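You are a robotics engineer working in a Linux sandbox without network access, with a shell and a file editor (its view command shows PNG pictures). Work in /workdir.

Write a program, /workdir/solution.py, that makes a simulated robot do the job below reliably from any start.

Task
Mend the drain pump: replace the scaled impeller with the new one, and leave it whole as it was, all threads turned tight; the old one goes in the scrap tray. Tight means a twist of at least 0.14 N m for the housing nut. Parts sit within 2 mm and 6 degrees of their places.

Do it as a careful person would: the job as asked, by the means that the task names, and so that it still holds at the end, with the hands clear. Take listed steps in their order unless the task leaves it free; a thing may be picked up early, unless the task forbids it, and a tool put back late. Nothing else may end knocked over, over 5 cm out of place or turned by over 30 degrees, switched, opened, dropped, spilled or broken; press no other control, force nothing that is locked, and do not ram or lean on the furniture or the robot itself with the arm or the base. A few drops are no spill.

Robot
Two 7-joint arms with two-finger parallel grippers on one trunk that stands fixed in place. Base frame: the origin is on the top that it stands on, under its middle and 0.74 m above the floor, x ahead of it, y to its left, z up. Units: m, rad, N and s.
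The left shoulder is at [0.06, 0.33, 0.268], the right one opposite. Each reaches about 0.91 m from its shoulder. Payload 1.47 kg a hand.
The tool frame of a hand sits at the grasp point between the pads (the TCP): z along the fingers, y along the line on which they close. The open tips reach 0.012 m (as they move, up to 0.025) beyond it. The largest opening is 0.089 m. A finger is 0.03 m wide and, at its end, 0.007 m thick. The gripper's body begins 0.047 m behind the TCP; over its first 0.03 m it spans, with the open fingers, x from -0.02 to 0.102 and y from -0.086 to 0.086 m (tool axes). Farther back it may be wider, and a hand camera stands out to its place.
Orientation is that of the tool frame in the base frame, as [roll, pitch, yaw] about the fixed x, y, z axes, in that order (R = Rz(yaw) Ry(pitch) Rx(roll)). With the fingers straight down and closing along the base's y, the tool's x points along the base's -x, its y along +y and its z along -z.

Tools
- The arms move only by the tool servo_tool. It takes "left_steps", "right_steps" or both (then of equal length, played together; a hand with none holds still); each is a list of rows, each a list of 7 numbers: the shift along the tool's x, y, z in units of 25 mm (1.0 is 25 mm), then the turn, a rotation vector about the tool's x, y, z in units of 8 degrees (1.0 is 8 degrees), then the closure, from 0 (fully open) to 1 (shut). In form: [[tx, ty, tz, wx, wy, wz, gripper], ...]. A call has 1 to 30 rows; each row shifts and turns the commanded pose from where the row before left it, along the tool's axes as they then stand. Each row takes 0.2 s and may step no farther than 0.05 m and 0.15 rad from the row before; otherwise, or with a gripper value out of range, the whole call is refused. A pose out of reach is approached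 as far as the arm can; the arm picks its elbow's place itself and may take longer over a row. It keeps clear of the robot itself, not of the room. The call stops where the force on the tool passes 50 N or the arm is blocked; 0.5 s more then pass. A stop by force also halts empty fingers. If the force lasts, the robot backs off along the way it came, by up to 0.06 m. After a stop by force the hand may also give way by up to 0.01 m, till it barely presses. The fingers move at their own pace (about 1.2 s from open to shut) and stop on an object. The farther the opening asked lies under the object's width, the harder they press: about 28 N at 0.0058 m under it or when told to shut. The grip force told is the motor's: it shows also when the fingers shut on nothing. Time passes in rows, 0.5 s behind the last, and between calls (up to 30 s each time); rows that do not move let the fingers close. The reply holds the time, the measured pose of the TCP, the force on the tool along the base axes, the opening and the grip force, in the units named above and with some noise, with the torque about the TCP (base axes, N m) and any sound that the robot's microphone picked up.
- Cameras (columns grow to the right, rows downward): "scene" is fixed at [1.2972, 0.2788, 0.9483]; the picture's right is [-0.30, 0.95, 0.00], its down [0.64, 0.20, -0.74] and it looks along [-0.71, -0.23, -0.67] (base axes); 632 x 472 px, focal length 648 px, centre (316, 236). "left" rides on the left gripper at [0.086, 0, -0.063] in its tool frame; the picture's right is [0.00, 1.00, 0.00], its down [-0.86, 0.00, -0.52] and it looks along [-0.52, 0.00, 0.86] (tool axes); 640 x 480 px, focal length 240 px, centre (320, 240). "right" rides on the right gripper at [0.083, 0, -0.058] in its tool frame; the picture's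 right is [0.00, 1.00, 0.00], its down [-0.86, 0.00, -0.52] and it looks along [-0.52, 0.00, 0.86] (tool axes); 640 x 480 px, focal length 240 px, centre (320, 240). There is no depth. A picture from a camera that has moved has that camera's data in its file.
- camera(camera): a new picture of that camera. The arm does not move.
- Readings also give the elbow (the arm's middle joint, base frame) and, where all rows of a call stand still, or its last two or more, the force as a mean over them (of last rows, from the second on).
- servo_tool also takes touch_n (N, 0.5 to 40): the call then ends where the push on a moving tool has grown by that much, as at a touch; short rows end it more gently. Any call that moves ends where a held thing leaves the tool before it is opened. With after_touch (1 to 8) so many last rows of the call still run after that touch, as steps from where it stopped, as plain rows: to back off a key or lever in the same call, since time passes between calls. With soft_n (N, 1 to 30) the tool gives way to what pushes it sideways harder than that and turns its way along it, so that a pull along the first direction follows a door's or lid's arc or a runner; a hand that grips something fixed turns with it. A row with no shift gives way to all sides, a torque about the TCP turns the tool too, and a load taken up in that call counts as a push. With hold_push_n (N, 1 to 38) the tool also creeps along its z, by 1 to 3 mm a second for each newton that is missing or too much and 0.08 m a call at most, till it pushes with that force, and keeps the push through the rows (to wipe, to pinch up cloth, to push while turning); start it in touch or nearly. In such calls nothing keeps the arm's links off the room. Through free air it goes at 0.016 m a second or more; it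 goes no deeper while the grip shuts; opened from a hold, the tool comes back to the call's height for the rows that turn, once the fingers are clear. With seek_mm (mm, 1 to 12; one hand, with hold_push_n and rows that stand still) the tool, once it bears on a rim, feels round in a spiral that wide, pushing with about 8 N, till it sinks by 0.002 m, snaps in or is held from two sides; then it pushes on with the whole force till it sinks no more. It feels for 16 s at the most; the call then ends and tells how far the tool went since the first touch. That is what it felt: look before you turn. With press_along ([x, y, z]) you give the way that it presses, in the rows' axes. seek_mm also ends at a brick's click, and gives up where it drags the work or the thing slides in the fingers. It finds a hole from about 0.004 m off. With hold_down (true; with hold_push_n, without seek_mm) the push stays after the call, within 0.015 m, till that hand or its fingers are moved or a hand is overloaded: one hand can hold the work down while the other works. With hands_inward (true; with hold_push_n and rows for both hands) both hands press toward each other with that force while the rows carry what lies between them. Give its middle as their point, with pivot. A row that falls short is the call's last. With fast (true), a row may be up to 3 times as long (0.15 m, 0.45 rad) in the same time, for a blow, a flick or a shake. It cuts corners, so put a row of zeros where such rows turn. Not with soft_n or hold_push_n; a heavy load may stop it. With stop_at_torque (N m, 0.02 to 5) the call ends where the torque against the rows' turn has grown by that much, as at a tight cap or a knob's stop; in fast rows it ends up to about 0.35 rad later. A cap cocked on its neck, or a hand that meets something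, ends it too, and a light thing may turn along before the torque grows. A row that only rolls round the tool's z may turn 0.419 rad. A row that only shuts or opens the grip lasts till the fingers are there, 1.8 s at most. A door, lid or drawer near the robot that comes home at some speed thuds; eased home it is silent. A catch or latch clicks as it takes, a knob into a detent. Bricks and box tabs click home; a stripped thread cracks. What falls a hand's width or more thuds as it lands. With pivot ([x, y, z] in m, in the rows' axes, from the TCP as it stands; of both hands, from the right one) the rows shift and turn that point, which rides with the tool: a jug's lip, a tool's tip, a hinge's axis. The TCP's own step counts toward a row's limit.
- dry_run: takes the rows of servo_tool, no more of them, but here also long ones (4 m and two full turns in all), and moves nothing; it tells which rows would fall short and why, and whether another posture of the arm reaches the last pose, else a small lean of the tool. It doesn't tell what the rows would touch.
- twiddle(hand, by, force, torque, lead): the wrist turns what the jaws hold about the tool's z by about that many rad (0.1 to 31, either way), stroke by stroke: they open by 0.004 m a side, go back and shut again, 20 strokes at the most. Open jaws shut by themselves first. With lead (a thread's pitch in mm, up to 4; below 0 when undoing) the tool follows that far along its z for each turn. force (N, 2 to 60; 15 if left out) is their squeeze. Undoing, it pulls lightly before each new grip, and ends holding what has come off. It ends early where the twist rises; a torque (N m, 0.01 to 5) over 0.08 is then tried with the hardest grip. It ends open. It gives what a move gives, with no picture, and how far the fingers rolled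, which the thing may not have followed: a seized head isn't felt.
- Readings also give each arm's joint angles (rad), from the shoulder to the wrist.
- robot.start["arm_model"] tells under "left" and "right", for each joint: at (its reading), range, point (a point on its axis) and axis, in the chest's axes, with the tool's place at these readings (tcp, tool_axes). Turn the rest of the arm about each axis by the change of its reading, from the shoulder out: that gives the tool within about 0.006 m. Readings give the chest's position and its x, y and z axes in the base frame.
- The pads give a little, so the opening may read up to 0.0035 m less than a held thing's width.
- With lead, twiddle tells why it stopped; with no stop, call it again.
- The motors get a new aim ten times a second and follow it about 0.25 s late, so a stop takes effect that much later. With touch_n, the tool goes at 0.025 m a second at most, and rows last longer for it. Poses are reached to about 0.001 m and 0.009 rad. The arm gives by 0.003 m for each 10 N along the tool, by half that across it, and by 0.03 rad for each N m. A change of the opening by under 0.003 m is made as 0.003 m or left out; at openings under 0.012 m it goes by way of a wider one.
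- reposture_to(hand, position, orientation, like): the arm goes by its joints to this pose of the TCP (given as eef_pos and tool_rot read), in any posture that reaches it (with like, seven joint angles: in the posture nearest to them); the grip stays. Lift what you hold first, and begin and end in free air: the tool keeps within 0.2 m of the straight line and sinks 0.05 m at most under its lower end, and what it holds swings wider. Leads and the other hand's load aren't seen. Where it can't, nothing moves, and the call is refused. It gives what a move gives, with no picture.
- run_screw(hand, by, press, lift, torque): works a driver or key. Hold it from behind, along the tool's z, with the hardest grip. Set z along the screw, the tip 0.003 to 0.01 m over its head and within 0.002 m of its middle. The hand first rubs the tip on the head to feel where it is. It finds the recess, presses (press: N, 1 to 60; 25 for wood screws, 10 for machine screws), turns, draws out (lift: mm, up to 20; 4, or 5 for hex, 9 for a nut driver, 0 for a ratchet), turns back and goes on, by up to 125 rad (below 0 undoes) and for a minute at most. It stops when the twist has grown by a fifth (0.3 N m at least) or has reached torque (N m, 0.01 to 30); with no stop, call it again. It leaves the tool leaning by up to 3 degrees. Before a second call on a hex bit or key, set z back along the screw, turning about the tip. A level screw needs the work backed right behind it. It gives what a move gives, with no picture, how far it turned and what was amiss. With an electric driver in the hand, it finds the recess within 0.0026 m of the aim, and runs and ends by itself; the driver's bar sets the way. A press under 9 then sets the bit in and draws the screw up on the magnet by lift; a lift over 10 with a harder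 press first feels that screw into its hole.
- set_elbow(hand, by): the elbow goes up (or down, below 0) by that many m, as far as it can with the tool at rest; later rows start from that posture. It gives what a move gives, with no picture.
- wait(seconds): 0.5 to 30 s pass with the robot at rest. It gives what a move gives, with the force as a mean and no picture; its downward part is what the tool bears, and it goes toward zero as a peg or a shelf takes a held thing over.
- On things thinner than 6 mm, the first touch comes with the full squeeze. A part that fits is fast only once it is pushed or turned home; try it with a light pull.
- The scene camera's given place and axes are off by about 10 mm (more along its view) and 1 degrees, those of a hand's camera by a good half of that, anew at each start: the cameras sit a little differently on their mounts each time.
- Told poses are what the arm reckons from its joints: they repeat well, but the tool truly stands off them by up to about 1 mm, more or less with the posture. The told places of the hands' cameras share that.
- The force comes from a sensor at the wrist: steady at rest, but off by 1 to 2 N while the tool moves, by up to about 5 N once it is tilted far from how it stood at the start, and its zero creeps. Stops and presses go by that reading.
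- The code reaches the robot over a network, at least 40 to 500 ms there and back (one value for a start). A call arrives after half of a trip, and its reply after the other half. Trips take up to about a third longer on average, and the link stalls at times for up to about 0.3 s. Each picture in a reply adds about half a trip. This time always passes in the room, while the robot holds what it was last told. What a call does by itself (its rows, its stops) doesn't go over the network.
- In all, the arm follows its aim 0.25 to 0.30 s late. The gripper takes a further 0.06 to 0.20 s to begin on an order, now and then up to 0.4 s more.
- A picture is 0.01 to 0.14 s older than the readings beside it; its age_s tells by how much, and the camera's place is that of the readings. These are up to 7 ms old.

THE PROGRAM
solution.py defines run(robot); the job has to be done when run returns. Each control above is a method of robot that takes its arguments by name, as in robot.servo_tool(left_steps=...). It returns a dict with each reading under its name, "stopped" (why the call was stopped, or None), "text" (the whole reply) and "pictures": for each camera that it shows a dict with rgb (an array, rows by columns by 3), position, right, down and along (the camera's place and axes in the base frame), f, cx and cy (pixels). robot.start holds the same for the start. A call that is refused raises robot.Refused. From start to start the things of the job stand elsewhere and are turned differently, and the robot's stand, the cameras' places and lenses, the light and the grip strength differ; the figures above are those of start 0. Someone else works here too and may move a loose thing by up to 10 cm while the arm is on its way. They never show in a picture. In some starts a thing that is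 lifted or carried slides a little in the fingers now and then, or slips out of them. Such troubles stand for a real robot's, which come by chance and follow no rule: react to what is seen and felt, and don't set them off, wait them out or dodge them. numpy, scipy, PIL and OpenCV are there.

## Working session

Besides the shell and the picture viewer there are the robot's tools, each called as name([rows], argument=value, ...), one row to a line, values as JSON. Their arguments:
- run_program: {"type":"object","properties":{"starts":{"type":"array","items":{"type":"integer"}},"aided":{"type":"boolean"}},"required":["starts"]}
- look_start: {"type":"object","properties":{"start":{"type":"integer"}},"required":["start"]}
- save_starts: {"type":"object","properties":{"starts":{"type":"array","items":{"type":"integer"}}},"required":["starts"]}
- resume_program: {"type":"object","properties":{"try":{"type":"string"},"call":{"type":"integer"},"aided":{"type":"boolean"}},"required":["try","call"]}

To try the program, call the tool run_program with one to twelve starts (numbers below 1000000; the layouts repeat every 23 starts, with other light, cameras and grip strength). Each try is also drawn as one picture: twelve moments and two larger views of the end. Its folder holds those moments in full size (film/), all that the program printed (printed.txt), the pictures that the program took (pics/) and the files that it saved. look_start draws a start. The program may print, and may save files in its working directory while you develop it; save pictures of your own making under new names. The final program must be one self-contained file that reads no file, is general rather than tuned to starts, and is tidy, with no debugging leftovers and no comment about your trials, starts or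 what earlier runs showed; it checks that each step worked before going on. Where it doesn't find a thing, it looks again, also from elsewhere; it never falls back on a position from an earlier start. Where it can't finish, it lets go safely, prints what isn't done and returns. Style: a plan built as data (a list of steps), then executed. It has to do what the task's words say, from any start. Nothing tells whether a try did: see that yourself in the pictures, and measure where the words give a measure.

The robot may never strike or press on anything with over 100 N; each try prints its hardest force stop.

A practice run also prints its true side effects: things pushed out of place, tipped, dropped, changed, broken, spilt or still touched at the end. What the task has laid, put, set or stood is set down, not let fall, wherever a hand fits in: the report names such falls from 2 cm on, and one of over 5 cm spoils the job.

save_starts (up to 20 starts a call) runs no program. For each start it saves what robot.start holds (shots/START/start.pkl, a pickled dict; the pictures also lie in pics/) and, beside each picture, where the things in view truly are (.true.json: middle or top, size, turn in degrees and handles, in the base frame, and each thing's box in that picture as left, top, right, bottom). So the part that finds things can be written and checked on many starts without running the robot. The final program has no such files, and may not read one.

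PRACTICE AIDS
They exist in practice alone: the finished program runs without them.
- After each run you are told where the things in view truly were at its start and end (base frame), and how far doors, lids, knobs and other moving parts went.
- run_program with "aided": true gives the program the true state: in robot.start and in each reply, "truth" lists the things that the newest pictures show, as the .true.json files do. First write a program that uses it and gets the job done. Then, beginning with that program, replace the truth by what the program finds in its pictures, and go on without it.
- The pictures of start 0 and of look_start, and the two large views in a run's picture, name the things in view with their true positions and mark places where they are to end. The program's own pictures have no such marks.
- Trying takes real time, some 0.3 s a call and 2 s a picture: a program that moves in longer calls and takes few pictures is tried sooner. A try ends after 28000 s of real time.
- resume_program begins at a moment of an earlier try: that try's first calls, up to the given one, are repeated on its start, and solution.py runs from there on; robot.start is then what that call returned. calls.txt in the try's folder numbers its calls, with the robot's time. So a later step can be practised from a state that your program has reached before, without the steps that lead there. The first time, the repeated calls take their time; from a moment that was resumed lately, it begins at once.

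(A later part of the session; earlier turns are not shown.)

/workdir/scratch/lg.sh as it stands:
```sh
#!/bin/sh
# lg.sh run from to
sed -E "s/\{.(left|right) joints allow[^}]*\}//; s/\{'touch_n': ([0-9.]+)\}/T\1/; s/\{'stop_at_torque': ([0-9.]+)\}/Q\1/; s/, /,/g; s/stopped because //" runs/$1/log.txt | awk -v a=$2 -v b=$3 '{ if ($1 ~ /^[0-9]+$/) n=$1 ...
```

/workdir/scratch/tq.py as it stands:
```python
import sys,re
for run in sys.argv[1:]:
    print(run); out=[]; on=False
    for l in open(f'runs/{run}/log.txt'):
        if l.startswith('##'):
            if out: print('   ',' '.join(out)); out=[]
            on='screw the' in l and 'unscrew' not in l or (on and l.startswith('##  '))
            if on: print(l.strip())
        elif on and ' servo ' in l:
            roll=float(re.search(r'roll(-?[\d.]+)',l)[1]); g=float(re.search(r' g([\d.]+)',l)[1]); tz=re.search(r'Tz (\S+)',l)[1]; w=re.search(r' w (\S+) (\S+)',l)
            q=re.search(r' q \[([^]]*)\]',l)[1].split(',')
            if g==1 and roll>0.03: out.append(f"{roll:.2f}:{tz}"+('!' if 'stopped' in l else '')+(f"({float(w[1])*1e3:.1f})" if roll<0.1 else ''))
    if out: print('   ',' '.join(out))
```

```bash
cd /workdir; pkill -f "free -m" ; sh scratch/lg.sh 022_start3 608 660 250; echo; sh scratch/lg.sh 022_start13 252 275 250
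```

```text
608 t1253 r servo 1r dz0.0 roll0.00 g0.62  p [0.0933,0.2,0.1109] q [1.23,0.35,0.29,1.96,-0.13,0.84,2.33] F [0.1,0.5,0.2] Tz -0.02 w 0.0336 0.0   
609 t1254 r servo 3r dz-40.0 roll0.00 g0.62  p [0.0928,0.1986,0.1503] q [1.23,0.29,0.3,1.92,-0.11,0.94,2.32] F [-0.2,0.3,-0.1] Tz -0.01 w 0.0336 0.0   
## screw the third nut on tight
610 t1256 r servo 3r dz-49.6 roll0.00 g0.63  p [0.0932,0.1984,0.2002] q [1.22,0.23,0.32,1.85,-0.08,1.07,2.29] F [-0.1,0.5,-0.4] Tz -0.01 w 0.0336 0.0   
611 t1258 r repos like[1.94,-0.43,-0.14,2.32,-0.3,1.24,2.23]  p [0.0343,0.0318,0.2825] q [1.91,-0.44,-0.12,2.32,-0.29,1.23,2.22] F [-0.1,0.3,-0.1] Tz -0.02 w 0.0336 0.0   
612 t1259 r repos like[2.66,-1.1,-0.59,2.79,-0.53,1.4,2.18]  p [-0.02,-0.1202,0.1996] q [2.54,-1.04,-0.51,2.8,-0.45,1.34,2.09] F [0.0,0.6,-0.2] Tz -0.01 w 0.0336 0.0   
613 t1261 r servo 5r dz99.5 roll0.00 g0.63  p [-0.0199,-0.1203,0.0999] q [2.5,-0.87,-0.7,3.01,-0.64,0.97,2.1] F [-0.5,0.4,0.0] Tz -0.01 w 0.0336 0.1   
614 camera right
  LOC third nut table 0.015 err ([-0.8,-1.4,-0.5],'') off [-0.2,0.0,0.5] tilt 0 
615 t1262 r servo 2r dz-0.0 roll0.00 g0.63  p [-0.0203,-0.1218,0.1001] q [2.49,-0.88,-0.69,3.01,-0.63,0.97,2.11] F [-0.3,0.6,0.0] Tz -0.01 w 0.0336 0.0   
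616 t1265 r servo 3r dz55.0 roll-0.00 g0.63 T6 p [-0.0199,-0.1216,0.0454] q [2.51,-0.6,-0.82,3.07,-0.75,0.65,2.13] F [-0.1,0.4,-0.1] Tz -0.01 w 0.0336 0.0   
617 t1266 r servo 1r dz0.0 roll0.00 g1.00  p [-0.0199,-0.1216,0.0455] q [2.51,-0.6,-0.82,3.07,-0.75,0.65,2.13] F [-0.5,0.5,0.5] Tz -0.01 w 0.0221 27.3   
618 t1269 r servo 3r dz-55.0 roll0.00 g1.00 T20 p [-0.0207,-0.1218,0.1007] q [2.49,-0.87,-0.68,3.02,-0.62,0.97,2.1] F [0.0,0.7,0.0] Tz -0.02 w 0.0 13.8 !row 3: the held thing left the tool  HELD [0.7,-0.5,54.7] tilt 0
##   the third nut slipped out of the fingers
619 t1271 r servo 1r dz0.0 roll0.00 g0.86  p [-0.0207,-0.1218,0.1006] q [2.49,-0.87,-0.68,3.02,-0.62,0.97,2.1] F [-0.1,0.5,0.0] Tz -0.02 w 0.012 0.1   
620 t1274 r servo 3r dz-50.0 roll0.00 g0.86 T15 p [-0.021,-0.1217,0.1508] q [2.5,-1.0,-0.57,2.92,-0.51,1.18,2.09] F [0.0,0.6,-0.2] Tz -0.01 w 0.012 0.0   
621 t1276 r repos like[2.03,-1.14,0.0,2.99,-0.0,1.29,0.46]  p [-0.0207,-0.1667,0.17] q [1.99,-1.14,0.04,3.0,0.04,1.29,0.42] F [0.0,0.3,-0.1] Tz -0.01 w 0.012 0.1   
622 camera right
  LOC third nut lost 0.13 err ([-0.7,-0.4,-0.5],'') off [-0.3,0.8,0.5] tilt 0 
623 t1280 r repos like[2.62,-0.95,-0.82,3.0,-0.75,1.05,-1.69]  p [-0.0213,-0.1215,0.1002] q [2.57,-0.91,-0.77,3.0,-0.7,1.02,-1.74] F [0.0,0.3,0.1] Tz -0.01 w 0.012 0.1   
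624 camera right
  LOC third nut table 0.015 err ([-1.0,-0.4,-0.5],'') off [0.7,0.4,0.5] tilt 0 
625 t1282 r servo 2r dz0.0 roll-0.00 g0.63  p [-0.0213,-0.1215,0.1003] q [2.57,-0.91,-0.77,3.0,-0.7,1.02,-1.74] F [0.0,0.1,-0.1] Tz -0.01 w 0.0328 0.0   
626 t1285 r servo 3r dz55.0 roll-0.00 g0.63 T6 p [-0.0217,-0.1212,0.0457] q [2.6,-0.64,-0.93,3.05,-0.84,0.7,-1.7] F [-0.1,0.6,0.1] Tz -0.02 w 0.0328 0.1   
627 t1287 r servo 1r dz0.0 roll0.00 g1.00  p [-0.0216,-0.1213,0.0456] q [2.6,-0.64,-0.93,3.05,-0.84,0.7,-1.7] F [-0.1,0.4,0.2] Tz -0.02 w 0.0212 27.7   
628 t1290 r servo 3r dz-55.0 roll-0.00 g1.00 T20 p [-0.0221,-0.1218,0.1008] q [2.57,-0.92,-0.77,3.0,-0.7,1.02,-1.73] F [-0.3,0.5,-0.7] Tz -0.02 w 0.0212 27.6   HELD [-1.0,0.3,-0.3] tilt 0
  OFFSET [-1.2  2.7  0. ]
629 t1292 r servo 4r dz-79.5 roll-0.00 g1.00  p [-0.0217,-0.1213,0.1802] q [2.62,-1.07,-0.59,2.84,-0.53,1.32,-1.74] F [-0.3,0.5,-0.7] Tz -0.01 w 0.0212 28.1   HELD [-1.7,0.1,0.1] tilt 0
630 t1294 r repos like[1.86,-1.03,-0.4,2.76,-0.43,1.37,-1.06]  p [0.1296,-0.1079,0.2262] q [1.81,-1.01,-0.36,2.76,-0.4,1.35,-1.09] F [-0.1,0.6,-0.4] Tz -0.03 w 0.0212 27.8   HELD [0.1,-0.7,0.2] tilt 5
631 t1296 r repos like[1.5,-0.03,0.0,2.22,-0.0,0.95,0.0]  p [0.0926,0.112,0.1799] q [1.54,-0.03,-0.04,2.22,0.0,0.95,0.0] F [-0.3,0.1,-0.4] Tz -0.01 w 0.0212 27.9   HELD [-1.3,-0.5,-0.2] tilt 1
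632 t1297 r servo 3r dz34.4 roll-0.00 g1.00  p [0.0925,0.1116,0.1458] q [1.53,0.02,-0.03,2.27,0.0,0.85,0.0] F [-0.2,0.6,-0.4] Tz -0.01 w 0.0212 27.7   HELD [-0.7,-0.4,-0.3] tilt 1
633 t1300 r servo 20r dz33.0 roll-0.00 g1.00 T3.5 p [0.0932,0.1114,0.1235] q [1.52,0.06,-0.03,2.3,0.0,0.79,-0.0] F [0.4,0.4,-0.3] Tz -0.02 w 0.0212 27.8 !row 12: the force on the tool changed by as much as was asked  HELD [-0.5,-0.1,-0.6] tilt 1
  SEEK ["right joints allow a turn about the tool's z of: [2.967,-2.967]",'the right tool went since the first touch: [0.0002,-0.0003,-0.0004]','stopped in row 2 (right hand): it sank and bears again,or is held from two sides; the commanded pose is n
634 t1308 r servo 2r dz0.0 roll0.00 g1.00 {'hold_push_n': 8,'seek_mm': 4} p [0.0941,0.1107,0.1161] q [1.5,0.06,-0.01,2.32,0.01,0.74,-0.01] F [0.2,0.6,0.4] Tz -0.03 w 0.0212 27.6 !row 2: it sank and bears again,or is held from two sides {'the right to
635 t1310 r servo 9r dz0.4 roll2.40 g1.00  p [0.0947,0.1087,0.1158] q [1.51,0.06,-0.02,2.32,0.0,0.75,2.4] F [1.8,-3.9,2.2] Tz 0.0 w 0.0212 27.9   
636 t1315 r servo 15r dz5.2 roll-4.80 g0.63  p [0.094,0.1084,0.1104] q [1.18,0.08,0.32,2.32,-0.04,0.75,-2.38] F [-0.3,0.7,-0.2] Tz -0.01 w 0.0323 0.0   
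637 t1316 r servo 1r dz0.0 roll0.00 g1.00  p [0.0935,0.1089,0.1107] q [1.18,0.08,0.32,2.32,-0.03,0.74,-2.38] F [-1.8,2.6,0.1] Tz -0.01 w 0.0216 27.9   
638 t1320 r servo 15r dz0.8 roll4.80 g1.00 Q0.12 p [0.0941,0.1093,0.1099] q [1.29,0.08,0.2,2.32,-0.03,0.75,2.42] F [-0.3,1.5,0.3] Tz -0.03 w 0.0212 27.7   
639 t1325 r servo 15r dz-0.8 roll-4.80 g0.63  p [0.0943,0.1089,0.1107] q [1.13,0.08,0.37,2.32,-0.04,0.74,-2.37] F [-0.3,0.4,-0.1] Tz -0.03 w 0.0332 0.0   
640 t1326 r servo 1r dz0.0 roll0.00 g1.00  p [0.0939,0.1094,0.1108] q [1.13,0.08,0.37,2.32,-0.04,0.74,-2.37] F [-1.7,2.4,-0.2] Tz -0.02 w 0.0216 27.1   
641 t1331 r servo 15r dz0.8 roll4.80 g1.00 Q0.12 p [0.0939,0.1096,0.1097] q [1.26,0.08,0.23,2.32,-0.03,0.74,2.42] F [-1.4,3.4,0.1] Tz 0.0 w 0.0212 27.6   
642 t1335 r servo 15r dz-0.8 roll-4.80 g0.63  p [0.094,0.109,0.1103] q [0.95,0.09,0.55,2.32,-0.07,0.74,-2.35] F [-0.1,0.6,0.0] Tz -0.01 w 0.0336 0.0   
643 t1336 r servo 1r dz0.0 roll0.00 g1.00  p [0.0936,0.1093,0.1103] q [0.95,0.09,0.55,2.32,-0.07,0.74,-2.35] F [-1.3,1.8,-0.1] Tz -0.02 w 0.0216 27.7   
644 t1340 r servo 15r dz0.8 roll4.80 g1.00 Q0.12 p [0.0939,0.1097,0.1095] q [1.13,0.09,0.36,2.32,-0.04,0.75,2.43] F [-0.3,0.8,0.0] Tz -0.05 w 0.0216 28.1   
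645 t1344 r servo 15r dz-0.8 roll-4.80 g0.63  p [0.0937,0.1089,0.1105] q [0.82,0.1,0.68,2.32,-0.1,0.75,-2.33] F [-0.3,0.4,-0.1] Tz -0.02 w 0.0336 0.1   
646 t1345 r servo 1r dz0.0 roll0.00 g1.00  p [0.0933,0.1093,0.1107] q [0.82,0.1,0.68,2.32,-0.09,0.75,-2.33] F [-1.7,2.0,0.3] Tz -0.01 w 0.0221 27.5   
647 t1349 r servo 15r dz0.8 roll4.80 g1.00 Q0.12 p [0.0944,0.1091,0.11] q [1.06,0.09,0.44,2.32,-0.06,0.74,2.45] F [1.3,2.9,-0.2] Tz 0.01 w 0.0216 27.6   
648 t1353 r servo 15r dz-0.8 roll-4.80 g0.63  p [0.0937,0.1087,0.1106] q [0.87,0.09,0.63,2.32,-0.08,0.75,-2.34] F [-0.3,0.5,-0.2] Tz -0.02 w 0.0328 0.1   
649 t1354 r servo 1r dz0.0 roll0.00 g1.00  p [0.0934,0.1091,0.1106] q [0.87,0.09,0.63,2.32,-0.08,0.74,-2.34] F [-1.9,2.4,0.2] Tz 0.0 w 0.0221 27.9   
650 t1358 r servo 15r dz0.8 roll4.80 g1.00 Q0.12 p [0.0942,0.1091,0.1099] q [1.09,0.08,0.4,2.32,-0.05,0.74,2.44] F [1.3,3.2,0.1] Tz -0.01 w 0.0221 27.9   
651 t1362 r servo 15r dz-0.8 roll-4.80 g0.63  p [0.0936,0.1092,0.1103] q [0.9,0.09,0.6,2.32,-0.08,0.74,-2.34] F [-0.6,0.6,-0.1] Tz -0.02 w 0.0328 0.0   
652 t1364 r servo 1r dz0.0 roll0.00 g1.00  p [0.0935,0.1092,0.1102] q [0.9,0.09,0.6,2.32,-0.08,0.74,-2.34] F [-0.7,0.5,-0.1] Tz -0.02 w 0.0221 28.2   
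653 t1368 r servo 15r dz0.8 roll4.80 g1.00 Q0.12 p [0.0942,0.1091,0.1094] q [1.1,0.09,0.39,2.32,-0.06,0.75,2.44] F [0.2,0.8,0.1] Tz -0.03 w 0.0221 27.6   
654 t1373 r servo 15r dz-0.8 roll-4.80 g0.63  p [0.0938,0.1092,0.1109] q [0.9,0.09,0.59,2.32,-0.08,0.74,-2.34] F [-0.3,0.6,-0.3] Tz -0.01 w 0.0328 0.0   
655 t1374 r servo 1r dz0.0 roll0.00 g1.00  p [0.0935,0.1095,0.1111] q [0.9,0.09,0.59,2.32,-0.08,0.74,-2.34] F [-1.1,1.8,-0.2] Tz 0.01 w 0.0216 27.7   
656 t1378 r servo 12r dz0.6 roll3.49 g1.00 Q0.12 p [0.094,0.1098,0.1104] q [1.06,0.09,0.44,2.31,-0.06,0.75,1.14] F [-0.5,5.2,0.0] Tz 0.0 w 0.0216 27.2   
657 t1382 r servo 12r dz-0.6 roll-3.49 g0.63  p [0.094,0.1091,0.1109] q [0.82,0.1,0.67,2.31,-0.09,0.75,-2.33] F [-0.3,0.7,0.1] Tz -0.01 w 0.0328 0.1   
658 t1383 r servo 1r dz0.0 roll0.00 g1.00  p [0.0937,0.1095,0.1109] q [0.83,0.1,0.67,2.31,-0.09,0.75,-2.33] F [-1.0,1.6,0.1] Tz 0.0 w 0.0221 27.7   
659 t1390 r servo 30r dz0.8 roll2.90 g1.00 Q0.08 p [0.0939,0.1096,0.1104] q [0.98,0.09,0.52,2.32,-0.07,0.74,0.56] F [-2.0,3.0,1.9] Tz 0.0 w 0.0221 27.8   
660 t1392 r servo 21r dz0.0 roll1.90 g1.00 Q0.08 p [0.0931,0.109,0.1101] q [1.0,0.09,0.5,2.32,-0.06,0.74,1.1] F [-1.1,1.7,-0.2] Tz -0.1 w 0.0212 27.9 !row 6: the torque grew by the amount asked  

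252 t604 l servo 4r dz85.2 roll0.00 g1.00  p [0.2991,0.12,0.0948] q [0.69,-0.28,0.03,2.76,0.01,0.66,0.46] F [0.1,0.0,-0.4] Tz 0.0 w 0.0212 27.7   HELD [-0.2,0.2,0.5] tilt 1
253 t609 l servo 24r dz58.6 roll-0.00 g1.00 T3.5 p [0.3003,0.12,0.0405] q [0.68,-0.09,0.04,2.79,-0.0,0.44,0.46] F [0.1,-0.2,0.2] Tz 0.0 w 0.0212 27.6 !row 21: the force on the tool changed by as much as was asked  HELD [-0.4,0.1,0.2] tilt 1
254 t610 l servo 1r dz0.0 roll0.00 g0.63  p [0.3003,0.12,0.0404] q [0.68,-0.09,0.04,2.79,-0.0,0.44,0.46] F [0.2,-0.1,0.0] Tz 0.0 w 0.0331 0.1   
255 t612 l servo 3r dz-55.0 roll0.00 g0.63  p [0.2996,0.1202,0.096] q [0.68,-0.28,0.04,2.76,0.01,0.66,0.45] F [0.1,-0.1,0.0] Tz 0.0 w 0.0331 0.1   
## lift the housing off and lay it aside
256 t614 l repos like[1.43,0.13,-0.0,2.06,0.0,0.96,0.39]  p [0.1277,-0.1557,0.1709] q [1.38,0.13,0.06,2.06,-0.02,0.96,0.4] F [0.0,0.1,0.1] Tz -0.01 w 0.0331 0.1   
257 t617 l servo 3r dz55.0 roll-0.00 g0.41 T6 p [0.1291,-0.1549,0.1155] q [1.36,0.21,0.07,2.12,-0.02,0.81,0.4] F [0.1,0.0,0.1] Tz 0.0 w 0.0524 0.1   
258 t619 l servo 1r dz0.0 roll0.00 g1.00  p [0.1291,-0.155,0.1159] q [1.36,0.21,0.07,2.12,-0.02,0.81,0.4] F [0.2,-0.3,0.2] Tz -0.01 w 0.032 28.2   
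259 t622 l servo 3r dz-55.0 roll-0.00 g1.00 T20 p [0.129,-0.1545,0.1711] q [1.35,0.13,0.08,2.06,-0.01,0.96,0.4] F [0.2,-0.1,-1.0] Tz 0.0 w 0.032 27.5   HELD [0.5,0.2,12.2] tilt 0
260 t624 l repos like[1.08,0.07,-0.0,2.1,0.0,0.97,0.03]  p [0.277,-0.0922,0.1803] q [1.13,0.07,-0.04,2.1,0.01,0.97,0.04] F [0.3,0.0,-0.2] Tz 0.0 w 0.0 19.0 stopped: the held thing left the tool  HELD [17.7,1.9,124.4] tilt 0
##   the housing slipped out of the fingers
261 t626 l repos like[1.1,-0.06,-0.0,2.28,0.0,0.92,0.05]  p [0.2548,-0.0532,0.1699] q [1.13,-0.06,-0.03,2.29,-0.0,0.91,0.05] F [0.2,-0.4,0.5] Tz 0.0 w 0.0 22.6   
262 camera left
  LOC housing lost 0.13 err ([-0.9,0.6,0.0],0.1) off [5.9,-17.0,0.0] tilt 0 
263 t628 l repos like[1.1,0.22,-0.0,2.12,0.0,0.8,0.2]  p [0.2822,-0.1086,0.1113] q [1.12,0.23,-0.02,2.12,0.01,0.8,0.19] F [0.0,-0.1,0.1] Tz 0.0 w 0.0 22.0   
264 camera left
  LOC housing table 0.015 err ([-1.2,0.3,0.0],0.1) off [0.9,-0.6,0.0] tilt 0 
265 t631 l servo 2r dz-0.0 roll-0.00 g0.41  p [0.2822,-0.1086,0.111] q [1.12,0.23,-0.02,2.12,0.01,0.8,0.19] F [0.2,0.0,0.0] Tz 0.0 w 0.0524 0.0   
266 t634 l servo 3r dz55.0 roll-0.00 g0.41 T6 p [0.2818,-0.1087,0.0562] q [1.11,0.34,-0.01,2.15,0.01,0.66,0.19] F [0.1,0.0,0.1] Tz 0.01 w 0.0524 0.0   
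267 t636 l servo 1r dz0.0 roll0.00 g1.00  p [0.2819,-0.1088,0.0564] q [1.12,0.34,-0.01,2.15,0.01,0.66,0.19] F [0.3,0.0,0.2] Tz 0.02 w 0.032 27.8   
268 t640 l servo 3r dz-55.0 roll0.00 g1.00 T20 p [0.282,-0.1093,0.1115] q [1.11,0.23,-0.0,2.12,0.0,0.8,0.2] F [0.3,-0.1,-1.0] Tz 0.0 w 0.032 28.2   HELD [1.3,-0.2,0.1] tilt 0
269 t641 l repos like[1.08,0.18,-0.0,2.19,0.0,0.78,0.03]  p [0.2838,-0.0881,0.1116] q [1.08,0.18,0.0,2.19,-0.0,0.78,0.03] F [0.1,-0.2,-1.4] Tz 0.0 w 0.032 27.9   HELD [1.0,0.4,0.2] tilt 0
270 t647 l servo 24r dz58.6 roll-0.00 g1.00 T3.5 p [0.2841,-0.0882,0.0561] q [1.07,0.29,0.01,2.22,-0.0,0.63,0.04] F [0.2,-0.1,0.0] Tz -0.01 w 0.032 28.2 !row 22: the force on the tool changed by as much as was asked  HELD [1.2,-0.3,-0.3] tilt 0
271 t648 l servo 1r dz0.0 roll0.00 g0.50  p [0.2841,-0.0882,0.0561] q [1.07,0.29,0.01,2.22,-0.0,0.63,0.04] F [0.3,0.2,0.1] Tz 0.0 w 0.0445 0.0   
272 t650 l servo 3r dz-55.0 roll0.00 g0.50  p [0.2845,-0.0878,0.1114] q [1.06,0.18,0.02,2.19,-0.0,0.78,0.04] F [0.4,0.0,-0.1] Tz 0.0 w 0.0445 0.0   
## put the scaled impeller in the scrap tray
273 t652 l servo 3r dz-48.9 roll0.00 g0.66  p [0.2844,-0.0882,0.1603] q [1.05,0.1,0.03,2.13,-0.0,0.92,0.04] F [0.2,0.0,-0.1] Tz 0.0 w 0.0304 0.0   
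274 t654 l repos like[1.43,0.15,-0.0,2.08,0.0,0.91,0.12]  p [0.1301,-0.1544,0.1549] q [1.39,0.15,0.04,2.08,-0.01,0.92,0.13] F [0.1,0.1,-0.1] Tz 0.0 w 0.0304 0.2   
275 t658 l servo 3r dz55.0 roll-0.00 g0.66 T6 p [0.1292,-0.1551,0.0998] q [1.38,0.24,0.05,2.13,-0.02,0.77,0.14] F [0.2,0.2,0.0] Tz 0.0 w 0.0304 0.0   
```

```bash
cd /workdir; sh scratch/lg.sh 022_start15 244 300 230; echo; sh scratch/lg.sh 022_start22 146 160 230; python3 scratch/tq.py 022_start3 022_start4 022_start10 022_start13 022_start15 022_start16 | cut -c1-400
```

```text
244 t552 l servo 3r dz-55.0 roll0.00 g0.50  p [0.2519,-0.0399,0.1132] q [1.03,0.0,0.06,2.4,0.0,0.74,0.04] F [-0.1,0.1,0.1] Tz -0.01 w 0.0445 0.1   
## put the scaled impeller in the scrap tray
245 t555 l servo 3r dz-46.4 roll0.00 g0.66  p [0.2523,-0.0399,0.1597] q [1.02,-0.09,0.07,2.35,0.01,0.88,0.04] F [-0.3,0.2,0.1] Tz -0.01 w 0.0304 0.1   
246 t557 l repos like[1.43,0.15,-0.0,2.08,0.0,0.91,0.12]  p [0.1316,-0.1538,0.1552] q [1.39,0.15,0.04,2.08,-0.01,0.91,0.12] F [-0.4,0.0,0.0] Tz -0.02 w 0.0304 0.1   
247 t561 l servo 3r dz55.0 roll0.00 g0.66 T6 p [0.1305,-0.155,0.1002] q [1.38,0.24,0.05,2.13,-0.02,0.77,0.13] F [-0.3,-0.1,0.0] Tz -0.02 w 0.0304 0.0   
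248 t562 l servo 1r dz0.0 roll0.00 g1.00  p [0.1306,-0.155,0.1002] q [1.38,0.24,0.05,2.13,-0.02,0.77,0.13] F [-0.1,-0.2,0.3] Tz -0.01 w 0.0148 27.3   
249 t566 l servo 3r dz-55.0 roll0.00 g1.00 T20 p [0.1304,-0.1547,0.1551] q [1.37,0.15,0.06,2.08,-0.02,0.92,0.13] F [-0.5,0.0,-0.2] Tz -0.02 w 0.0148 27.1   HELD [0.5,0.6,-0.1] tilt 0
250 t567 l repos like[1.21,0.44,-0.0,1.65,0.0,1.05,0.42]  p [0.2682,-0.2165,0.1593] q [1.19,0.44,0.01,1.65,-0.0,1.05,0.43] F [-0.2,-0.1,-0.2] Tz -0.02 w 0.0148 26.4   HELD [0.6,0.4,0.1] tilt 0
251 t569 l servo 4r dz64.8 roll-0.00 g1.00  p [0.2683,-0.2162,0.0949] q [1.19,0.52,0.02,1.72,-0.01,0.9,0.43] F [-0.1,-0.2,0.2] Tz -0.01 w 0.0 19.1 !row 4: the held thing left the tool  HELD [0.0,-0.1,54.7] tilt 0
##   the scaled impeller slipped out of the fingers
252 t570 l servo 1r dz0.0 roll0.00 g0.86  p [0.2684,-0.2162,0.0948] q [1.19,0.52,0.02,1.72,-0.01,0.9,0.43] F [0.0,-0.2,0.1] Tz -0.01 w 0.0121 0.1   
253 t574 l servo 3r dz-50.0 roll0.00 g0.86 T15 p [0.2682,-0.2163,0.1456] q [1.18,0.46,0.03,1.67,-0.01,1.01,0.43] F [-0.1,-0.1,0.2] Tz -0.03 w 0.0121 0.1   
254 t576 l repos like[1.24,0.3,-0.0,1.83,0.0,1.01,0.45]  p [0.2358,-0.1844,0.1702] q [1.2,0.3,0.04,1.83,-0.01,1.01,0.46] F [-0.1,-0.2,0.0] Tz -0.01 w 0.0121 0.1   
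255 camera left
  LOC scaled impeller lost 0.13 err ([-0.1,1.0,0.0],'') off [-0.3,0.2,0.0] tilt 0 
256 t578 l repos like[1.45,0.11,-0.94,1.67,-0.03,1.2,0.31]  p [0.5362,0.0574,0.3534] q [1.5,0.12,-1.0,1.66,-0.02,1.2,0.3] F [-0.3,-0.1,0.4] Tz -0.01 w 0.0121 0.0   
257 t580 l repos like[1.7,-0.07,-1.92,1.5,-0.04,1.38,0.15]  p [0.5719,0.4654,0.4322] q [1.62,-0.09,-1.82,1.49,-0.07,1.39,0.17] F [-0.1,-0.1,0.2] Tz 0.0 w 0.0121 0.0   
258 t583 l repos like[1.95,-0.25,-2.9,1.33,-0.06,1.57,0.0]  p [0.3549,0.7823,0.37] q [1.83,-0.26,-2.75,1.33,-0.1,1.57,0.02] F [-0.3,-0.2,0.1] Tz -0.02 w 0.0121 0.0   
259 t586 r repos like[1.26,-0.46,-1.71,1.85,0.04,1.41,0.18]  p [0.4682,-0.5183,0.2631] q [1.26,-0.47,-1.7,1.85,0.03,1.42,0.19] F [-0.5,0.8,-0.5] Tz -0.04 w 0.0887 0.1   
260 t588 r repos like[0.69,-0.65,-0.66,2.36,0.18,1.26,0.34]  p [0.3904,-0.2596,0.3107] q [0.7,-0.66,-0.67,2.37,0.17,1.25,0.35] F [-0.1,0.8,-0.2] Tz 0.0 w 0.0887 0.1   
261 t590 r repos like[0.12,-0.85,0.38,2.88,0.32,1.1,0.49]  p [0.2673,-0.2157,0.1602] q [0.13,-0.85,0.37,2.88,0.31,1.1,0.5] F [-0.2,0.8,-0.4] Tz -0.01 w 0.0887 0.0   
262 t592 r servo 4r dz65.0 roll-0.00 g0.66  p [0.267,-0.2155,0.0949] q [0.16,-0.69,0.44,3.0,0.38,0.81,0.5] F [-0.2,0.8,-0.3] Tz -0.02 w 0.0304 0.1   
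263 camera right
  LOC scaled impeller table 0.015 err ([1.5,0.2,0.0],'') off [0.1,-1.0,0.0] tilt 0 
264 t593 r servo 2r dz-0.0 roll0.00 g0.66  p [0.2694,-0.2157,0.0951] q [0.15,-0.68,0.44,3.0,0.38,0.8,0.49] F [-0.4,0.8,-0.4] Tz -0.01 w 0.0304 0.1   
265 t596 r servo 3r dz55.0 roll-0.00 g0.66 T6 p [0.2687,-0.2159,0.0402] q [0.14,-0.41,0.49,3.05,0.42,0.49,0.49] F [-0.4,0.7,-0.3] Tz -0.01 w 0.0304 0.1   
266 t598 r servo 1r dz0.0 roll0.00 g1.00  p [0.2686,-0.2159,0.0401] q [0.14,-0.41,0.49,3.05,0.42,0.49,0.49] F [-0.4,0.8,-0.1] Tz -0.02 w 0.0148 27.0   
267 t601 r servo 3r dz-55.0 roll0.00 g1.00 T20 p [0.269,-0.2162,0.095] q [0.15,-0.68,0.43,3.0,0.38,0.8,0.5] F [-0.6,0.6,-0.6] Tz -0.02 w 0.0148 27.5   HELD [-2.1,-0.8,-0.1] tilt 0
268 t604 r repos like[-1.0,-0.77,0.0,2.9,0.11,1.16,0.52]  p [0.1875,-0.4901,0.1435] q [-0.98,-0.77,-0.01,2.9,0.09,1.16,0.54] F [-0.3,0.7,-0.6] Tz -0.03 w 0.0148 26.6   HELD [0.0,-0.6,-0.1] tilt 10
269 camera right
270 t605 r repos like[-1.0,-0.64,0.0,2.97,0.12,0.95,0.5]  p [0.189,-0.4944,0.0981] q [-0.98,-0.63,-0.02,2.97,0.1,0.95,0.51] F [-0.4,0.5,-0.4] Tz -0.02 w 0.0148 27.1   HELD [0.7,-0.1,-0.7] tilt 10
271 t610 r servo 24r dz57.7 roll-0.00 g1.00 T3.5 p [0.1883,-0.4937,0.0472] q [-0.95,-0.43,-0.03,3.03,0.13,0.69,0.48] F [-0.5,0.6,-0.1] Tz -0.02 w 0.0148 27.4 !row 18: the force on the tool changed by as much as was asked  HELD [0.
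272 t611 r servo 1r dz0.0 roll0.00 g0.70  p [0.1882,-0.4937,0.0471] q [-0.95,-0.43,-0.03,3.03,0.13,0.69,0.48] F [-0.7,0.8,-0.1] Tz -0.03 w 0.0268 0.1   
273 t612 r servo 3r dz-54.2 roll0.00 g0.70  p [0.1885,-0.4939,0.102] q [-0.97,-0.65,-0.02,2.97,0.09,0.97,0.52] F [-0.5,0.9,-0.6] Tz -0.02 w 0.0268 0.1   
## set the new impeller on the shaft
274 t615 r repos like[0.0,-0.52,-0.98,2.42,0.04,1.17,0.35]  p [0.2942,-0.5719,0.2061] q [-0.0,-0.52,-0.97,2.43,0.04,1.16,0.35] F [-0.5,0.8,-0.4] Tz -0.07 w 0.0268 0.2   
275 t617 r repos like[0.98,-0.38,-1.94,1.88,-0.01,1.37,0.17]  p [0.3208,-0.6963,0.2171] q [0.95,-0.41,-1.9,1.87,-0.04,1.37,0.2] F [0.1,0.9,0.0] Tz -0.03 w 0.0268 0.1   
276 t619 r repos like[1.95,-0.25,-2.9,1.33,-0.06,1.57,0.0]  p [0.3538,-0.7832,0.3703] q [1.83,-0.26,-2.74,1.32,-0.1,1.58,0.03] F [-0.6,0.6,-0.5] Tz -0.02 w 0.0268 0.1   
277 t622 l repos like[1.77,-0.59,-1.78,2.17,-0.43,1.29,0.02]  p [0.4297,0.3561,0.11] q [1.77,-0.6,-1.78,2.16,-0.43,1.3,0.02] F [-0.2,0.1,-0.1] Tz -0.01 w 0.0121 0.0   
278 t624 l repos like[1.71,-0.92,-0.82,3.0,-0.75,1.02,0.02]  p [0.1719,0.1377,0.0948] q [1.73,-0.95,-0.84,3.01,-0.79,1.04,0.04] F [0.2,-0.1,0.0] Tz 0.0 w 0.0121 0.0   
279 camera left
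  LOC new impeller table 0.015 err ([-0.2,-0.6,0.0],0.0) off [-7.0,2.0,0.0] tilt 0 
##   the new impeller has been moved
280 t626 l servo 1r dz0.0 roll0.00 g0.66  p [0.1727,0.1359,0.0952] q [1.74,-0.94,-0.85,3.0,-0.78,1.04,0.04] F [-0.1,0.2,0.1] Tz -0.01 w 0.0301 0.1   
281 t629 l servo 3r dz-50.0 roll-0.00 g0.66 T15 p [0.1716,0.1361,0.1449] q [1.74,-1.06,-0.7,2.92,-0.64,1.23,0.02] F [0.1,0.3,0.2] Tz -0.02 w 0.0301 0.0   
282 t632 l repos like[1.84,-0.65,-1.8,2.12,-0.35,1.4,0.01]  p [0.413,0.3217,0.1179] q [1.83,-0.66,-1.79,2.13,-0.35,1.4,0.01] F [-0.1,0.1,-0.3] Tz 0.0 w 0.0301 0.1   
283 t634 l repos like[1.95,-0.25,-2.9,1.33,-0.06,1.57,0.0]  p [0.3534,0.784,0.3711] q [1.83,-0.26,-2.76,1.33,-0.09,1.57,0.02] F [-0.2,0.3,0.1] Tz -0.02 w 0.0301 0.0   
284 t637 r repos like[1.67,-0.13,-1.83,1.59,-0.07,1.34,0.01]  p [0.5744,-0.4447,0.3849] q [1.62,-0.16,-1.76,1.59,-0.11,1.35,0.04] F [-0.7,0.7,-0.7] Tz -0.03 w 0.0268 0.0   
285 t639 r repos like[1.51,0.0,-0.91,1.87,-0.03,1.1,-0.01]  p [0.4939,-0.0438,0.3039] q [1.64,0.01,-1.05,1.86,-0.03,1.11,-0.01] F [-0.6,0.7,-0.7] Tz -0.03 w 0.0268 0.0   
286 t642 r repos like[1.35,0.14,-0.0,2.14,0.0,0.86,-0.03]  p [0.1659,0.1376,0.1403] q [1.34,0.14,0.0,2.14,0.0,0.86,-0.03] F [-0.4,0.8,-0.7] Tz -0.01 w 0.0268 0.1   
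287 t644 r servo 3r dz45.0 roll-0.00 g0.66  p [0.1651,0.1369,0.0951] q [1.34,0.22,0.01,2.18,-0.0,0.74,-0.03] F [-0.4,0.6,-0.4] Tz -0.01 w 0.0301 0.3   
288 camera right
  LOC new impeller table 0.015 err ([-0.4,-1.0,0.0],0.0) off [0.2,0.6,0.0] tilt 0 
289 t646 r servo 2r dz-0.0 roll0.00 g0.66  p [0.1651,0.137,0.0954] q [1.34,0.22,0.01,2.18,-0.0,0.74,-0.03] F [-0.4,0.6,-0.7] Tz -0.01 w 0.0301 0.1   
290 t649 r servo 3r dz55.0 roll-0.00 g0.66 T6 p [0.1651,0.1369,0.0402] q [1.33,0.34,0.02,2.21,-0.01,0.6,-0.03] F [-0.5,0.7,-0.6] Tz -0.01 w 0.0301 0.0   
291 t650 r servo 1r dz0.0 roll0.00 g1.00  p [0.1651,0.1368,0.0402] q [1.33,0.34,0.02,2.21,-0.01,0.6,-0.03] F [-0.5,0.6,-0.8] Tz -0.01 w 0.0148 26.9   
292 t654 r servo 3r dz-55.0 roll-0.00 g1.00 T20 p [0.1654,0.1372,0.0952] q [1.32,0.22,0.03,2.18,-0.01,0.74,-0.03] F [-0.5,0.7,-0.7] Tz -0.01 w 0.0148 26.9   HELD [0.6,-0.5,0.0] tilt 0
293 t657 r repos like[1.2,-0.92,-0.82,3.01,-0.75,1.02,1.34]  p [0.2521,-0.2161,0.0955] q [1.14,-0.89,-0.76,3.01,-0.7,0.98,1.3] F [-0.4,0.7,-0.7] Tz 0.0 w 0.0148 27.2   HELD [0.7,-0.4,0.3] tilt 0
294 t662 r servo 24r dz58.6 roll0.00 g1.00 T3.5 p [0.2532,-0.2162,0.0402] q [1.18,-0.59,-0.92,3.06,-0.83,0.64,1.33] F [-0.4,0.7,0.1] Tz -0.01 w 0.0148 26.8 !row 22: the force on the tool changed by as much as was asked  HELD [0.5,
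295 t663 r servo 1r dz0.0 roll0.00 g0.70  p [0.2531,-0.2163,0.0401] q [1.18,-0.59,-0.92,3.06,-0.83,0.64,1.33] F [-0.4,0.7,-0.3] Tz -0.01 w 0.0265 0.0   
296 t665 r servo 3r dz-55.0 roll0.00 g0.70  p [0.2524,-0.2163,0.095] q [1.14,-0.88,-0.76,3.01,-0.7,0.98,1.29] F [-0.1,0.3,-0.9] Tz -0.01 w 0.0265 0.1   
297 t668 r servo 12r dz-304.8 roll0.00 g0.70  p [0.2537,-0.2163,0.3999] q [1.29,-0.91,-0.35,2.18,-0.29,1.83,1.24] F [-0.2,0.5,-0.6] Tz -0.01 w 0.0265 0.0   
298 t671 r repos like[1.62,-0.6,-1.63,1.68,-0.18,1.75,0.62]  p [0.4654,-0.4081,0.2938] q [1.63,-0.59,-1.64,1.68,-0.17,1.75,0.62] F [-0.5,0.5,-0.4] Tz 0.0 w 0.0265 0.0   
299 t673 r repos like[1.96,-0.29,-2.9,1.19,-0.07,1.67,0.0]  p [0.3536,-0.7832,0.4002] q [1.86,-0.3,-2.76,1.19,-0.11,1.68,0.03] F [-0.3,0.8,-0.5] Tz -0.01 w 0.0265 0.1   
300 t675 r servo 2r dz30.0 roll-0.00 g0.70  p [0.3531,-0.7825,0.3697] q [1.74,-0.27,-2.64,1.33,-0.13,1.58,0.04] F [-0.4,0.8,-0.6] Tz -0.01 w 0.0265 0.0   

146 t386 r servo 15r dz0.8 roll4.80 g0.63  p [0.3561,0.012,0.1102] q [0.76,0.11,0.09,2.27,-0.02,0.75,2.41] F [0.3,-0.3,-0.1] Tz 0.01 w 0.0332 0.0   
147 t388 r servo 1r dz0.0 roll0.00 g1.00  p [0.3568,0.012,0.1101] q [0.76,0.11,0.09,2.27,-0.02,0.75,2.41] F [2.7,-0.2,-0.1] Tz 0.03 w 0.0216 27.9   
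148 t392 r servo 15r dz-0.8 roll-4.80 g1.00  p [0.3566,0.0118,0.1112] q [0.53,0.12,0.33,2.27,-0.06,0.76,-2.37] F [1.3,-0.7,-0.3] Tz 0.01 w 0.0216 27.8   
149 t394 r servo 8r dz-5.0 roll-0.00 g1.00 T4 p [0.3562,0.012,0.1156] q [0.53,0.11,0.33,2.27,-0.05,0.77,-2.37] F [0.1,-0.3,-0.7] Tz 0.01 w 0.0216 28.0   
150 t396 r servo 3r dz-40.0 roll0.00 g1.00  p [0.3558,0.0116,0.1557] q [0.52,0.03,0.34,2.22,-0.01,0.89,-2.39] F [0.2,-0.2,-0.7] Tz 0.01 w 0.0216 27.7   HELD [0.8,-0.4,0.6] tilt 1
## lay the third nut aside
151 t397 r servo 2r dz-23.7 roll0.00 g1.00  p [0.3558,0.0116,0.1804] q [0.52,-0.0,0.34,2.19,0.0,0.96,-2.4] F [0.3,-0.4,-0.7] Tz 0.02 w 0.0216 27.5   HELD [0.8,-0.4,0.3] tilt 1
152 t402 r repos like[0.62,0.31,-0.0,1.78,0.0,1.05,0.62]  p [0.5083,-0.0087,0.1798] q [0.58,0.31,0.04,1.78,-0.01,1.05,0.63] F [0.2,-0.1,-0.6] Tz 0.02 w 0.0216 27.6   HELD [-0.2,0.4,0.7] tilt 1
153 t403 r servo 4r dz85.4 roll-0.00 g1.00  p [0.5083,-0.0084,0.0945] q [0.58,0.43,0.04,1.87,-0.02,0.84,0.63] F [0.2,-0.4,0.0] Tz 0.02 w 0.0 20.3 !row 4: the held thing left the tool  HELD [-49.2,47.6,54.5] tilt 0
##   the third nut slipped out of the fingers
154 t405 r servo 1r dz0.0 roll0.00 g0.86  p [0.5081,-0.0085,0.0945] q [0.58,0.43,0.04,1.88,-0.02,0.84,0.63] F [0.2,-0.3,0.1] Tz 0.02 w 0.0121 0.0   
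155 t408 r servo 3r dz-50.0 roll0.00 g0.86 T15 p [0.5082,-0.0086,0.1448] q [0.58,0.35,0.05,1.83,-0.02,0.96,0.63] F [0.4,-0.3,-0.3] Tz 0.02 w 0.0121 0.0   
156 t409 r repos like[0.65,0.19,-0.0,1.98,-0.0,0.97,0.39]  p [0.4646,-0.0202,0.1695] q [0.64,0.19,0.02,1.99,-0.0,0.96,0.39] F [0.3,-0.5,0.0] Tz 0.02 w 0.0121 0.0   
157 camera right
  LOC third nut lost 0.13 err ([120.3,31.4,-0.5],'') off [-49.3,-47.6,0.5] tilt 0 MISS
##   the third nut is out of reach
## lift the housing off and lay it aside
158 t412 r repos like[0.9,0.16,-0.0,2.02,-0.0,0.96,-0.41]  p [0.3705,0.0605,0.1708] q [0.85,0.16,0.06,2.02,-0.01,0.97,-0.4] F [0.1,-0.8,-0.4] Tz 0.02 w 0.0121 0.0   
159 t416 r servo 3r dz55.0 roll0.00 g0.41 T6 p [0.3709,0.0607,0.1156] q [0.84,0.24,0.06,2.08,-0.02,0.82,-0.4] F [0.2,-0.4,-0.1] Tz 0.03 w 0.0519 0.0   
160 t417 r servo 1r dz0.0 roll0.00 g1.00  p [0.371,0.0606,0.1156] q [0.84,0.24,0.06,2.08,-0.02,0.82,-0.4] F [0.3,-1.1,0.7] Tz 0.04 w 0.0319 28.0   
022_start3
## screw the first nut on tight
    2.40:0.0 4.80:-0.01 4.80:-0.02 4.80:-0.02 4.80:-0.01 4.80:-0.02 4.80:-0.01 3.47:-0.01 2.90:0.01 1.90:-0.15 0.05:0.09(21.6) 0.05:0.09(21.6) 0.05:0.07(21.6) 0.05:0.14(22.1) 0.05:0.01(22.1) 0.05:0.08(22.1) 0.05:-0.01(22.1) 0.05:0.04(21.6) 0.05:-0.09(21.6) 0.05:-0.02(21.2) 0.05:0.07(21.2) 0.05:0.07(21.6) 0.05:0.11(21.6) 0.05:0.13(22.1) 0.05:0.14(22.1) 0.05:0.1(22.1) 2.90:-0.02 0.05:0.13(21.2) 0.05
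## screw the second nut on tight
    0.40:0.0 0.80:-0.01 0.80:0.0 0.80:0.0 0.80:0.01 0.80:0.01 0.80:0.0 0.80:0.01 0.80:-0.01 0.80:0.03 0.80:0.01 0.80:0.01 0.80:0.01 0.80:0.01 0.80:-0.02 0.80:0.01 0.80:0.0 0.80:0.0 0.80:-0.01 0.80:0.0 0.80:0.0 0.80:0.01 0.80:-0.01 0.80:0.0 0.80:-0.01 0.80:0.01 0.80:-0.02 0.80:0.02 0.80:-0.02 0.80:0.0 0.80:-0.01 0.80:-0.01 0.80:-0.01 0.80:0.02 0.80:0.0 0.80:0.01 0.80:0.0 0.80:-0.01 0.80:-0.03 0.80:
## screw the third nut on tight
##   the third nut slipped out of the fingers
    2.40:0.0 4.80:-0.03 4.80:0.0 4.80:-0.05 4.80:0.01 4.80:-0.01 4.80:-0.03 3.49:0.0 2.90:0.0 1.90:-0.1 0.05:-0.01(21.6) 0.05:0.15(21.6) 0.05:0.01(21.6) 0.05:0.2(21.6)
022_start4
## screw the first nut on tight
    2.40:0.03 4.80:-0.01 4.80:-0.01 4.80:0.02 4.80:-0.01 4.80:0.0 4.80:-0.01 3.49:0.01 2.90:0.01 0.05:0.05(22.0) 0.05:0.02(21.6) 0.05:-0.03(21.6) 0.05:0.14(21.1) 0.05:0.19(21.6)
## screw the second nut on tight
    2.40:0.01 4.80:0.01 4.80:0.0 4.80:-0.02 4.80:0.02 4.80:0.0 4.80:-0.01 3.47:0.01 2.90:0.08 1.90:-0.05 0.05:0.1(21.6) 0.05:0.07(21.6) 0.05:0.16(22.0) 0.05:0.01(22.0) 0.05:0.03(22.0) 0.05:0.07(22.0) 0.05:0.06(22.0) 0.05:0.02(21.6) 0.05:0.02(21.6) 0.05:0.14(21.1) 0.05:0.12(21.6) 0.05:0.15(21.6) 0.05:0.05(21.6) 0.05:0.07(22.0) 0.05:0.17(22.0) 0.05:0.1(22.0) 2.90:-0.01 0.05:0.1(21.1) 0.05:0.21(21.6)
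## screw the third nut on tight
    1.10:-0.02 2.20:0.01 2.20:-0.03 2.20:0.01 2.20:-0.01 2.20:-0.01 2.20:0.0 2.20:0.01 2.20:0.02 2.20:-0.02 2.20:0.0 2.20:-0.02 2.20:0.0 2.20:-0.02 2.20:-0.01 2.20:-0.02 2.20:0.02 2.20:-0.09 0.05:0.07(22.0) 0.05:0.08(22.0) 0.05:0.09(22.0) 0.05:0.03(21.6) 0.05:0.04(21.6) 0.05:0.01(21.6) 0.05:0.09(21.1) 0.05:0.13(21.1) 0.05:0.13(21.1) 0.05:0.12(21.6) 0.05:0.2(21.6)
022_start10
## screw the first nut on tight
    2.40:0.02 4.80:0.01 4.80:-0.03 4.80:0.01 4.80:0.01 4.80:0.01 4.80:0.0 3.49:0.02 2.90:0.01 1.90:-0.13 0.05:0.13(21.8) 0.05:0.1(22.1) 0.05:0.12(22.1) 0.05:0.09(22.1) 0.05:0.06(22.1) 0.05:-0.03(21.8) 0.05:0.01(21.8) 0.05:0.03(21.8) 0.05:0.13(21.1) 0.05:0.21(21.8)
## screw the second nut on tight
    2.40:0.0 4.80:0.01 4.80:0.01 4.80:0.01 4.80:0.02 4.80:0.01 4.80:0.01 3.49:0.0 2.90:0.02 1.90:-0.04 0.05:0.06(21.1) 0.05:0.17(21.1)
## screw the third nut on tight
    2.40:0.01 4.80:0.0 4.80:0.01 4.80:0.02 4.80:0.01 4.80:0.02 4.80:0.01 3.51:0.01 2.90:0.02 1.90:-0.06 0.05:0.08(21.8) 0.05:0.06(22.1) 0.05:0.03(22.1) 0.05:0.17(22.1) 0.05:0.07(22.1) 0.05:0.08(22.1) 0.05:-0.01(22.1) 0.05:-0.08(21.8) 0.05:-0.03(21.8) 0.05:0.11(21.1) 0.05:0.1(21.1) 0.05:0.12(21.8) 0.05:0.19(21.8)
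022_start13
## screw the first nut on tight
    2.40:0.03 4.80:0.02 4.80:0.01 4.80:0.02 4.80:-0.01 4.80:0.0 4.80:0.02 3.47:0.01 2.90:0.0 1.90:0.01 0.05:0.1(22.0) 0.05:0.07(22.0) 0.05:0.04(22.0) 0.05:0.04(21.6) 0.05:0.0(21.6) 0.05:0.08(21.2) 0.05:0.08(21.2) 0.05:0.07(21.6) 0.05:0.23(21.6)
## screw the second nut on tight
    0.50:-0.01 1.00:-0.02 1.00:-0.02 1.00:-0.01 1.00:-0.01 1.00:-0.01 1.00:-0.01 1.00:-0.01 1.00:-0.01 1.00:-0.01 1.00:-0.01 1.00:-0.01 1.00:-0.01 1.00:-0.01 1.00:-0.01 1.00:-0.02 1.00:-0.01 1.00:-0.02 1.00:-0.01 1.00:0.0 1.00:-0.01 1.00:-0.02 1.00:0.01 1.00:-0.02 1.00:-0.01 1.00:-0.01 1.00:-0.02 1.00:-0.02 1.00:-0.01 1.00:0.0 1.00:0.01 1.00:-0.01 1.00:-0.01 1.00:-0.01 1.00:-0.01 1.00:0.0 1.00:-0.
## screw the third nut on tight
    2.40:0.02 4.80:0.02 4.80:-0.02 4.80:0.01 4.80:-0.01 4.80:-0.02 4.80:-0.02 3.50:-0.02 2.90:0.03 1.90:-0.08 0.05:0.08(21.2) 0.05:0.07(21.2) 0.05:0.18(21.6) 0.05:0.11(21.6) 0.05:0.26(21.6)
022_start15
## screw the first nut on tight
    2.40:0.0 4.80:-0.04 4.80:-0.03 4.80:-0.02 4.80:-0.02 4.80:-0.01 4.80:-0.03 3.48:0.02 2.90:0.06 0.05:-0.01(21.6) 0.05:0.0(21.6) 0.05:0.05(21.2) 0.05:0.08(21.2) 0.05:0.06(21.2) 0.05:0.19(21.2)
## screw the second nut on tight
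    0.60:-0.02 1.20:-0.01 1.20:-0.03 1.20:-0.04 1.20:-0.03 1.20:0.01 1.20:0.0 1.20:-0.03 1.20:0.01 1.20:-0.02 1.20:0.02 1.20:0.01 1.20:-0.02 1.20:0.01 1.20:0.01 1.20:-0.03 1.20:-0.03 1.20:-0.03 1.20:-0.01 1.20:-0.02 1.20:-0.02 1.20:0.02 1.20:-0.01 1.20:0.0 1.20:0.01 1.20:-0.02 1.20:0.01 1.20:0.01 1.20:0.02 1.20:-0.02 1.20:-0.01 1.20:-0.08 0.05:0.08(21.6) 0.05:0.12(21.6) 0.05:0.07(21.6) 0.05:0.1(21
## screw the third nut on tight
    2.40:-0.01 4.80:-0.01 4.80:0.0 4.80:-0.02 4.80:0.01 4.80:-0.02 4.80:-0.02 3.48:-0.03 2.90:0.02 1.90:-0.16 0.05:0.04(21.2) 0.05:0.19(21.2)
022_start16
## screw the first nut on tight
    2.40:0.0 4.80:0.01 4.80:0.0 4.80:0.01 4.80:0.02 4.80:0.02 4.80:0.0 3.47:0.0 2.90:0.01 1.90:0.0 0.05:0.08(21.5) 0.05:0.18(22.0) 0.05:0.05(22.0) 0.05:0.13(22.0) 0.05:0.05(22.0) 0.05:0.01(21.5) 0.05:0.0(21.5) 0.05:-0.01(21.5) 0.05:0.07(21.2) 0.05:0.21(21.5)
## screw the second nut on tight
    2.40:-0.01 4.80:0.02 4.80:0.02 4.80:0.01 4.80:0.03 4.80:0.03 4.80:0.02 3.48:0.01 2.90:0.01 1.90:0.03 2.90:-0.05 0.05:0.03(21.2) 0.05:0.11(21.2) 0.05:0.11(21.2) 0.05:0.14(21.2) 0.05:0.19(21.2) 0.05:0.11(21.5) 0.05:0.14(21.5) 0.05:0.24(21.5)
## screw the third nut on tight
    2.40:0.02 4.80:-0.02 4.80:-0.01 4.80:-0.02 4.80:-0.02 4.80:-0.02 4.80:0.01 3.49:-0.03 2.90:0.0 1.90:-0.05 0.05:-0.05(21.5) 0.05:-0.01(21.5) 0.05:0.08(21.2) 0.05:0.06(21.2) 0.05:0.2(21.5)
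```

```bash
cd /workdir; ls runs/022_start22 runs/022_start22/film runs/022_start22/pics | head -80; grep -n "##" runs/022_start22/log.txt | tail -30
```

```text
runs/022_start22:
calls.txt
film
film.png
locs.pkl
log.pkl
log.txt
main_used.py
pics
printed.txt
solution.py

runs/022_start22/film:
00_0s.png
01_25s.png
02_59s.png
03_86s.png
04_118s.png
05_157s.png
06_224s.png
07_281s.png
08_353s.png
09_437s.png
10_606s.png
11_692s.png

runs/022_start22/pics:
000_left.json
000_left.png
000_right.json
000_right.png
000_scene.json
000_scene.png
008_right.json
008_right.png
010_right.json
010_right.png
013_right.json
013_right.png
015_right.json
015_right.png
018_right.json
018_right.png
023_left.json
023_left.png
025_left.json
025_left.png
028_left.json
028_left.png
031_left.json
031_left.png
033_left.json
033_left.png
042_left.json
042_left.png
044_left.json
044_left.png
047_left.json
047_left.png
049_left.json
049_left.png
058_right.json
058_right.png
061_right.json
061_right.png
064_right.json
064_right.png
066_right.json
066_right.png
195_right.json
195_right.png
217_left.json
217_left.png
228_right.json
228_right.png
241_right.json
241_right.png
256_right.json
256_right.png
1:## survey the table
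30:## measure the pump
56:## unscrew the first nut
85:## lay the first nut aside
92:## unscrew the second nut
122:## lay the second nut aside
129:## unscrew the third nut
160:## lay the third nut aside
164:##   the third nut slipped out of the fingers
170:##   the third nut is out of reach
171:## lift the housing off and lay it aside
181:## put the scaled impeller in the scrap tray
197:## set the new impeller on the shaft
217:## set the housing on the studs
233:## screw the first nut on tight
280:## screw the second nut on tight
281:##   the second nut is out of reach
284:##   the second nut is out of reach
285:##   the second nut is out of reach
286:##   the second nut is out of reach
287:##   the second nut is out of reach
288:##   the second nut is out of reach
292:## Not done: screw the second nut on tight; screw the third nut on tight; take the hands away
```

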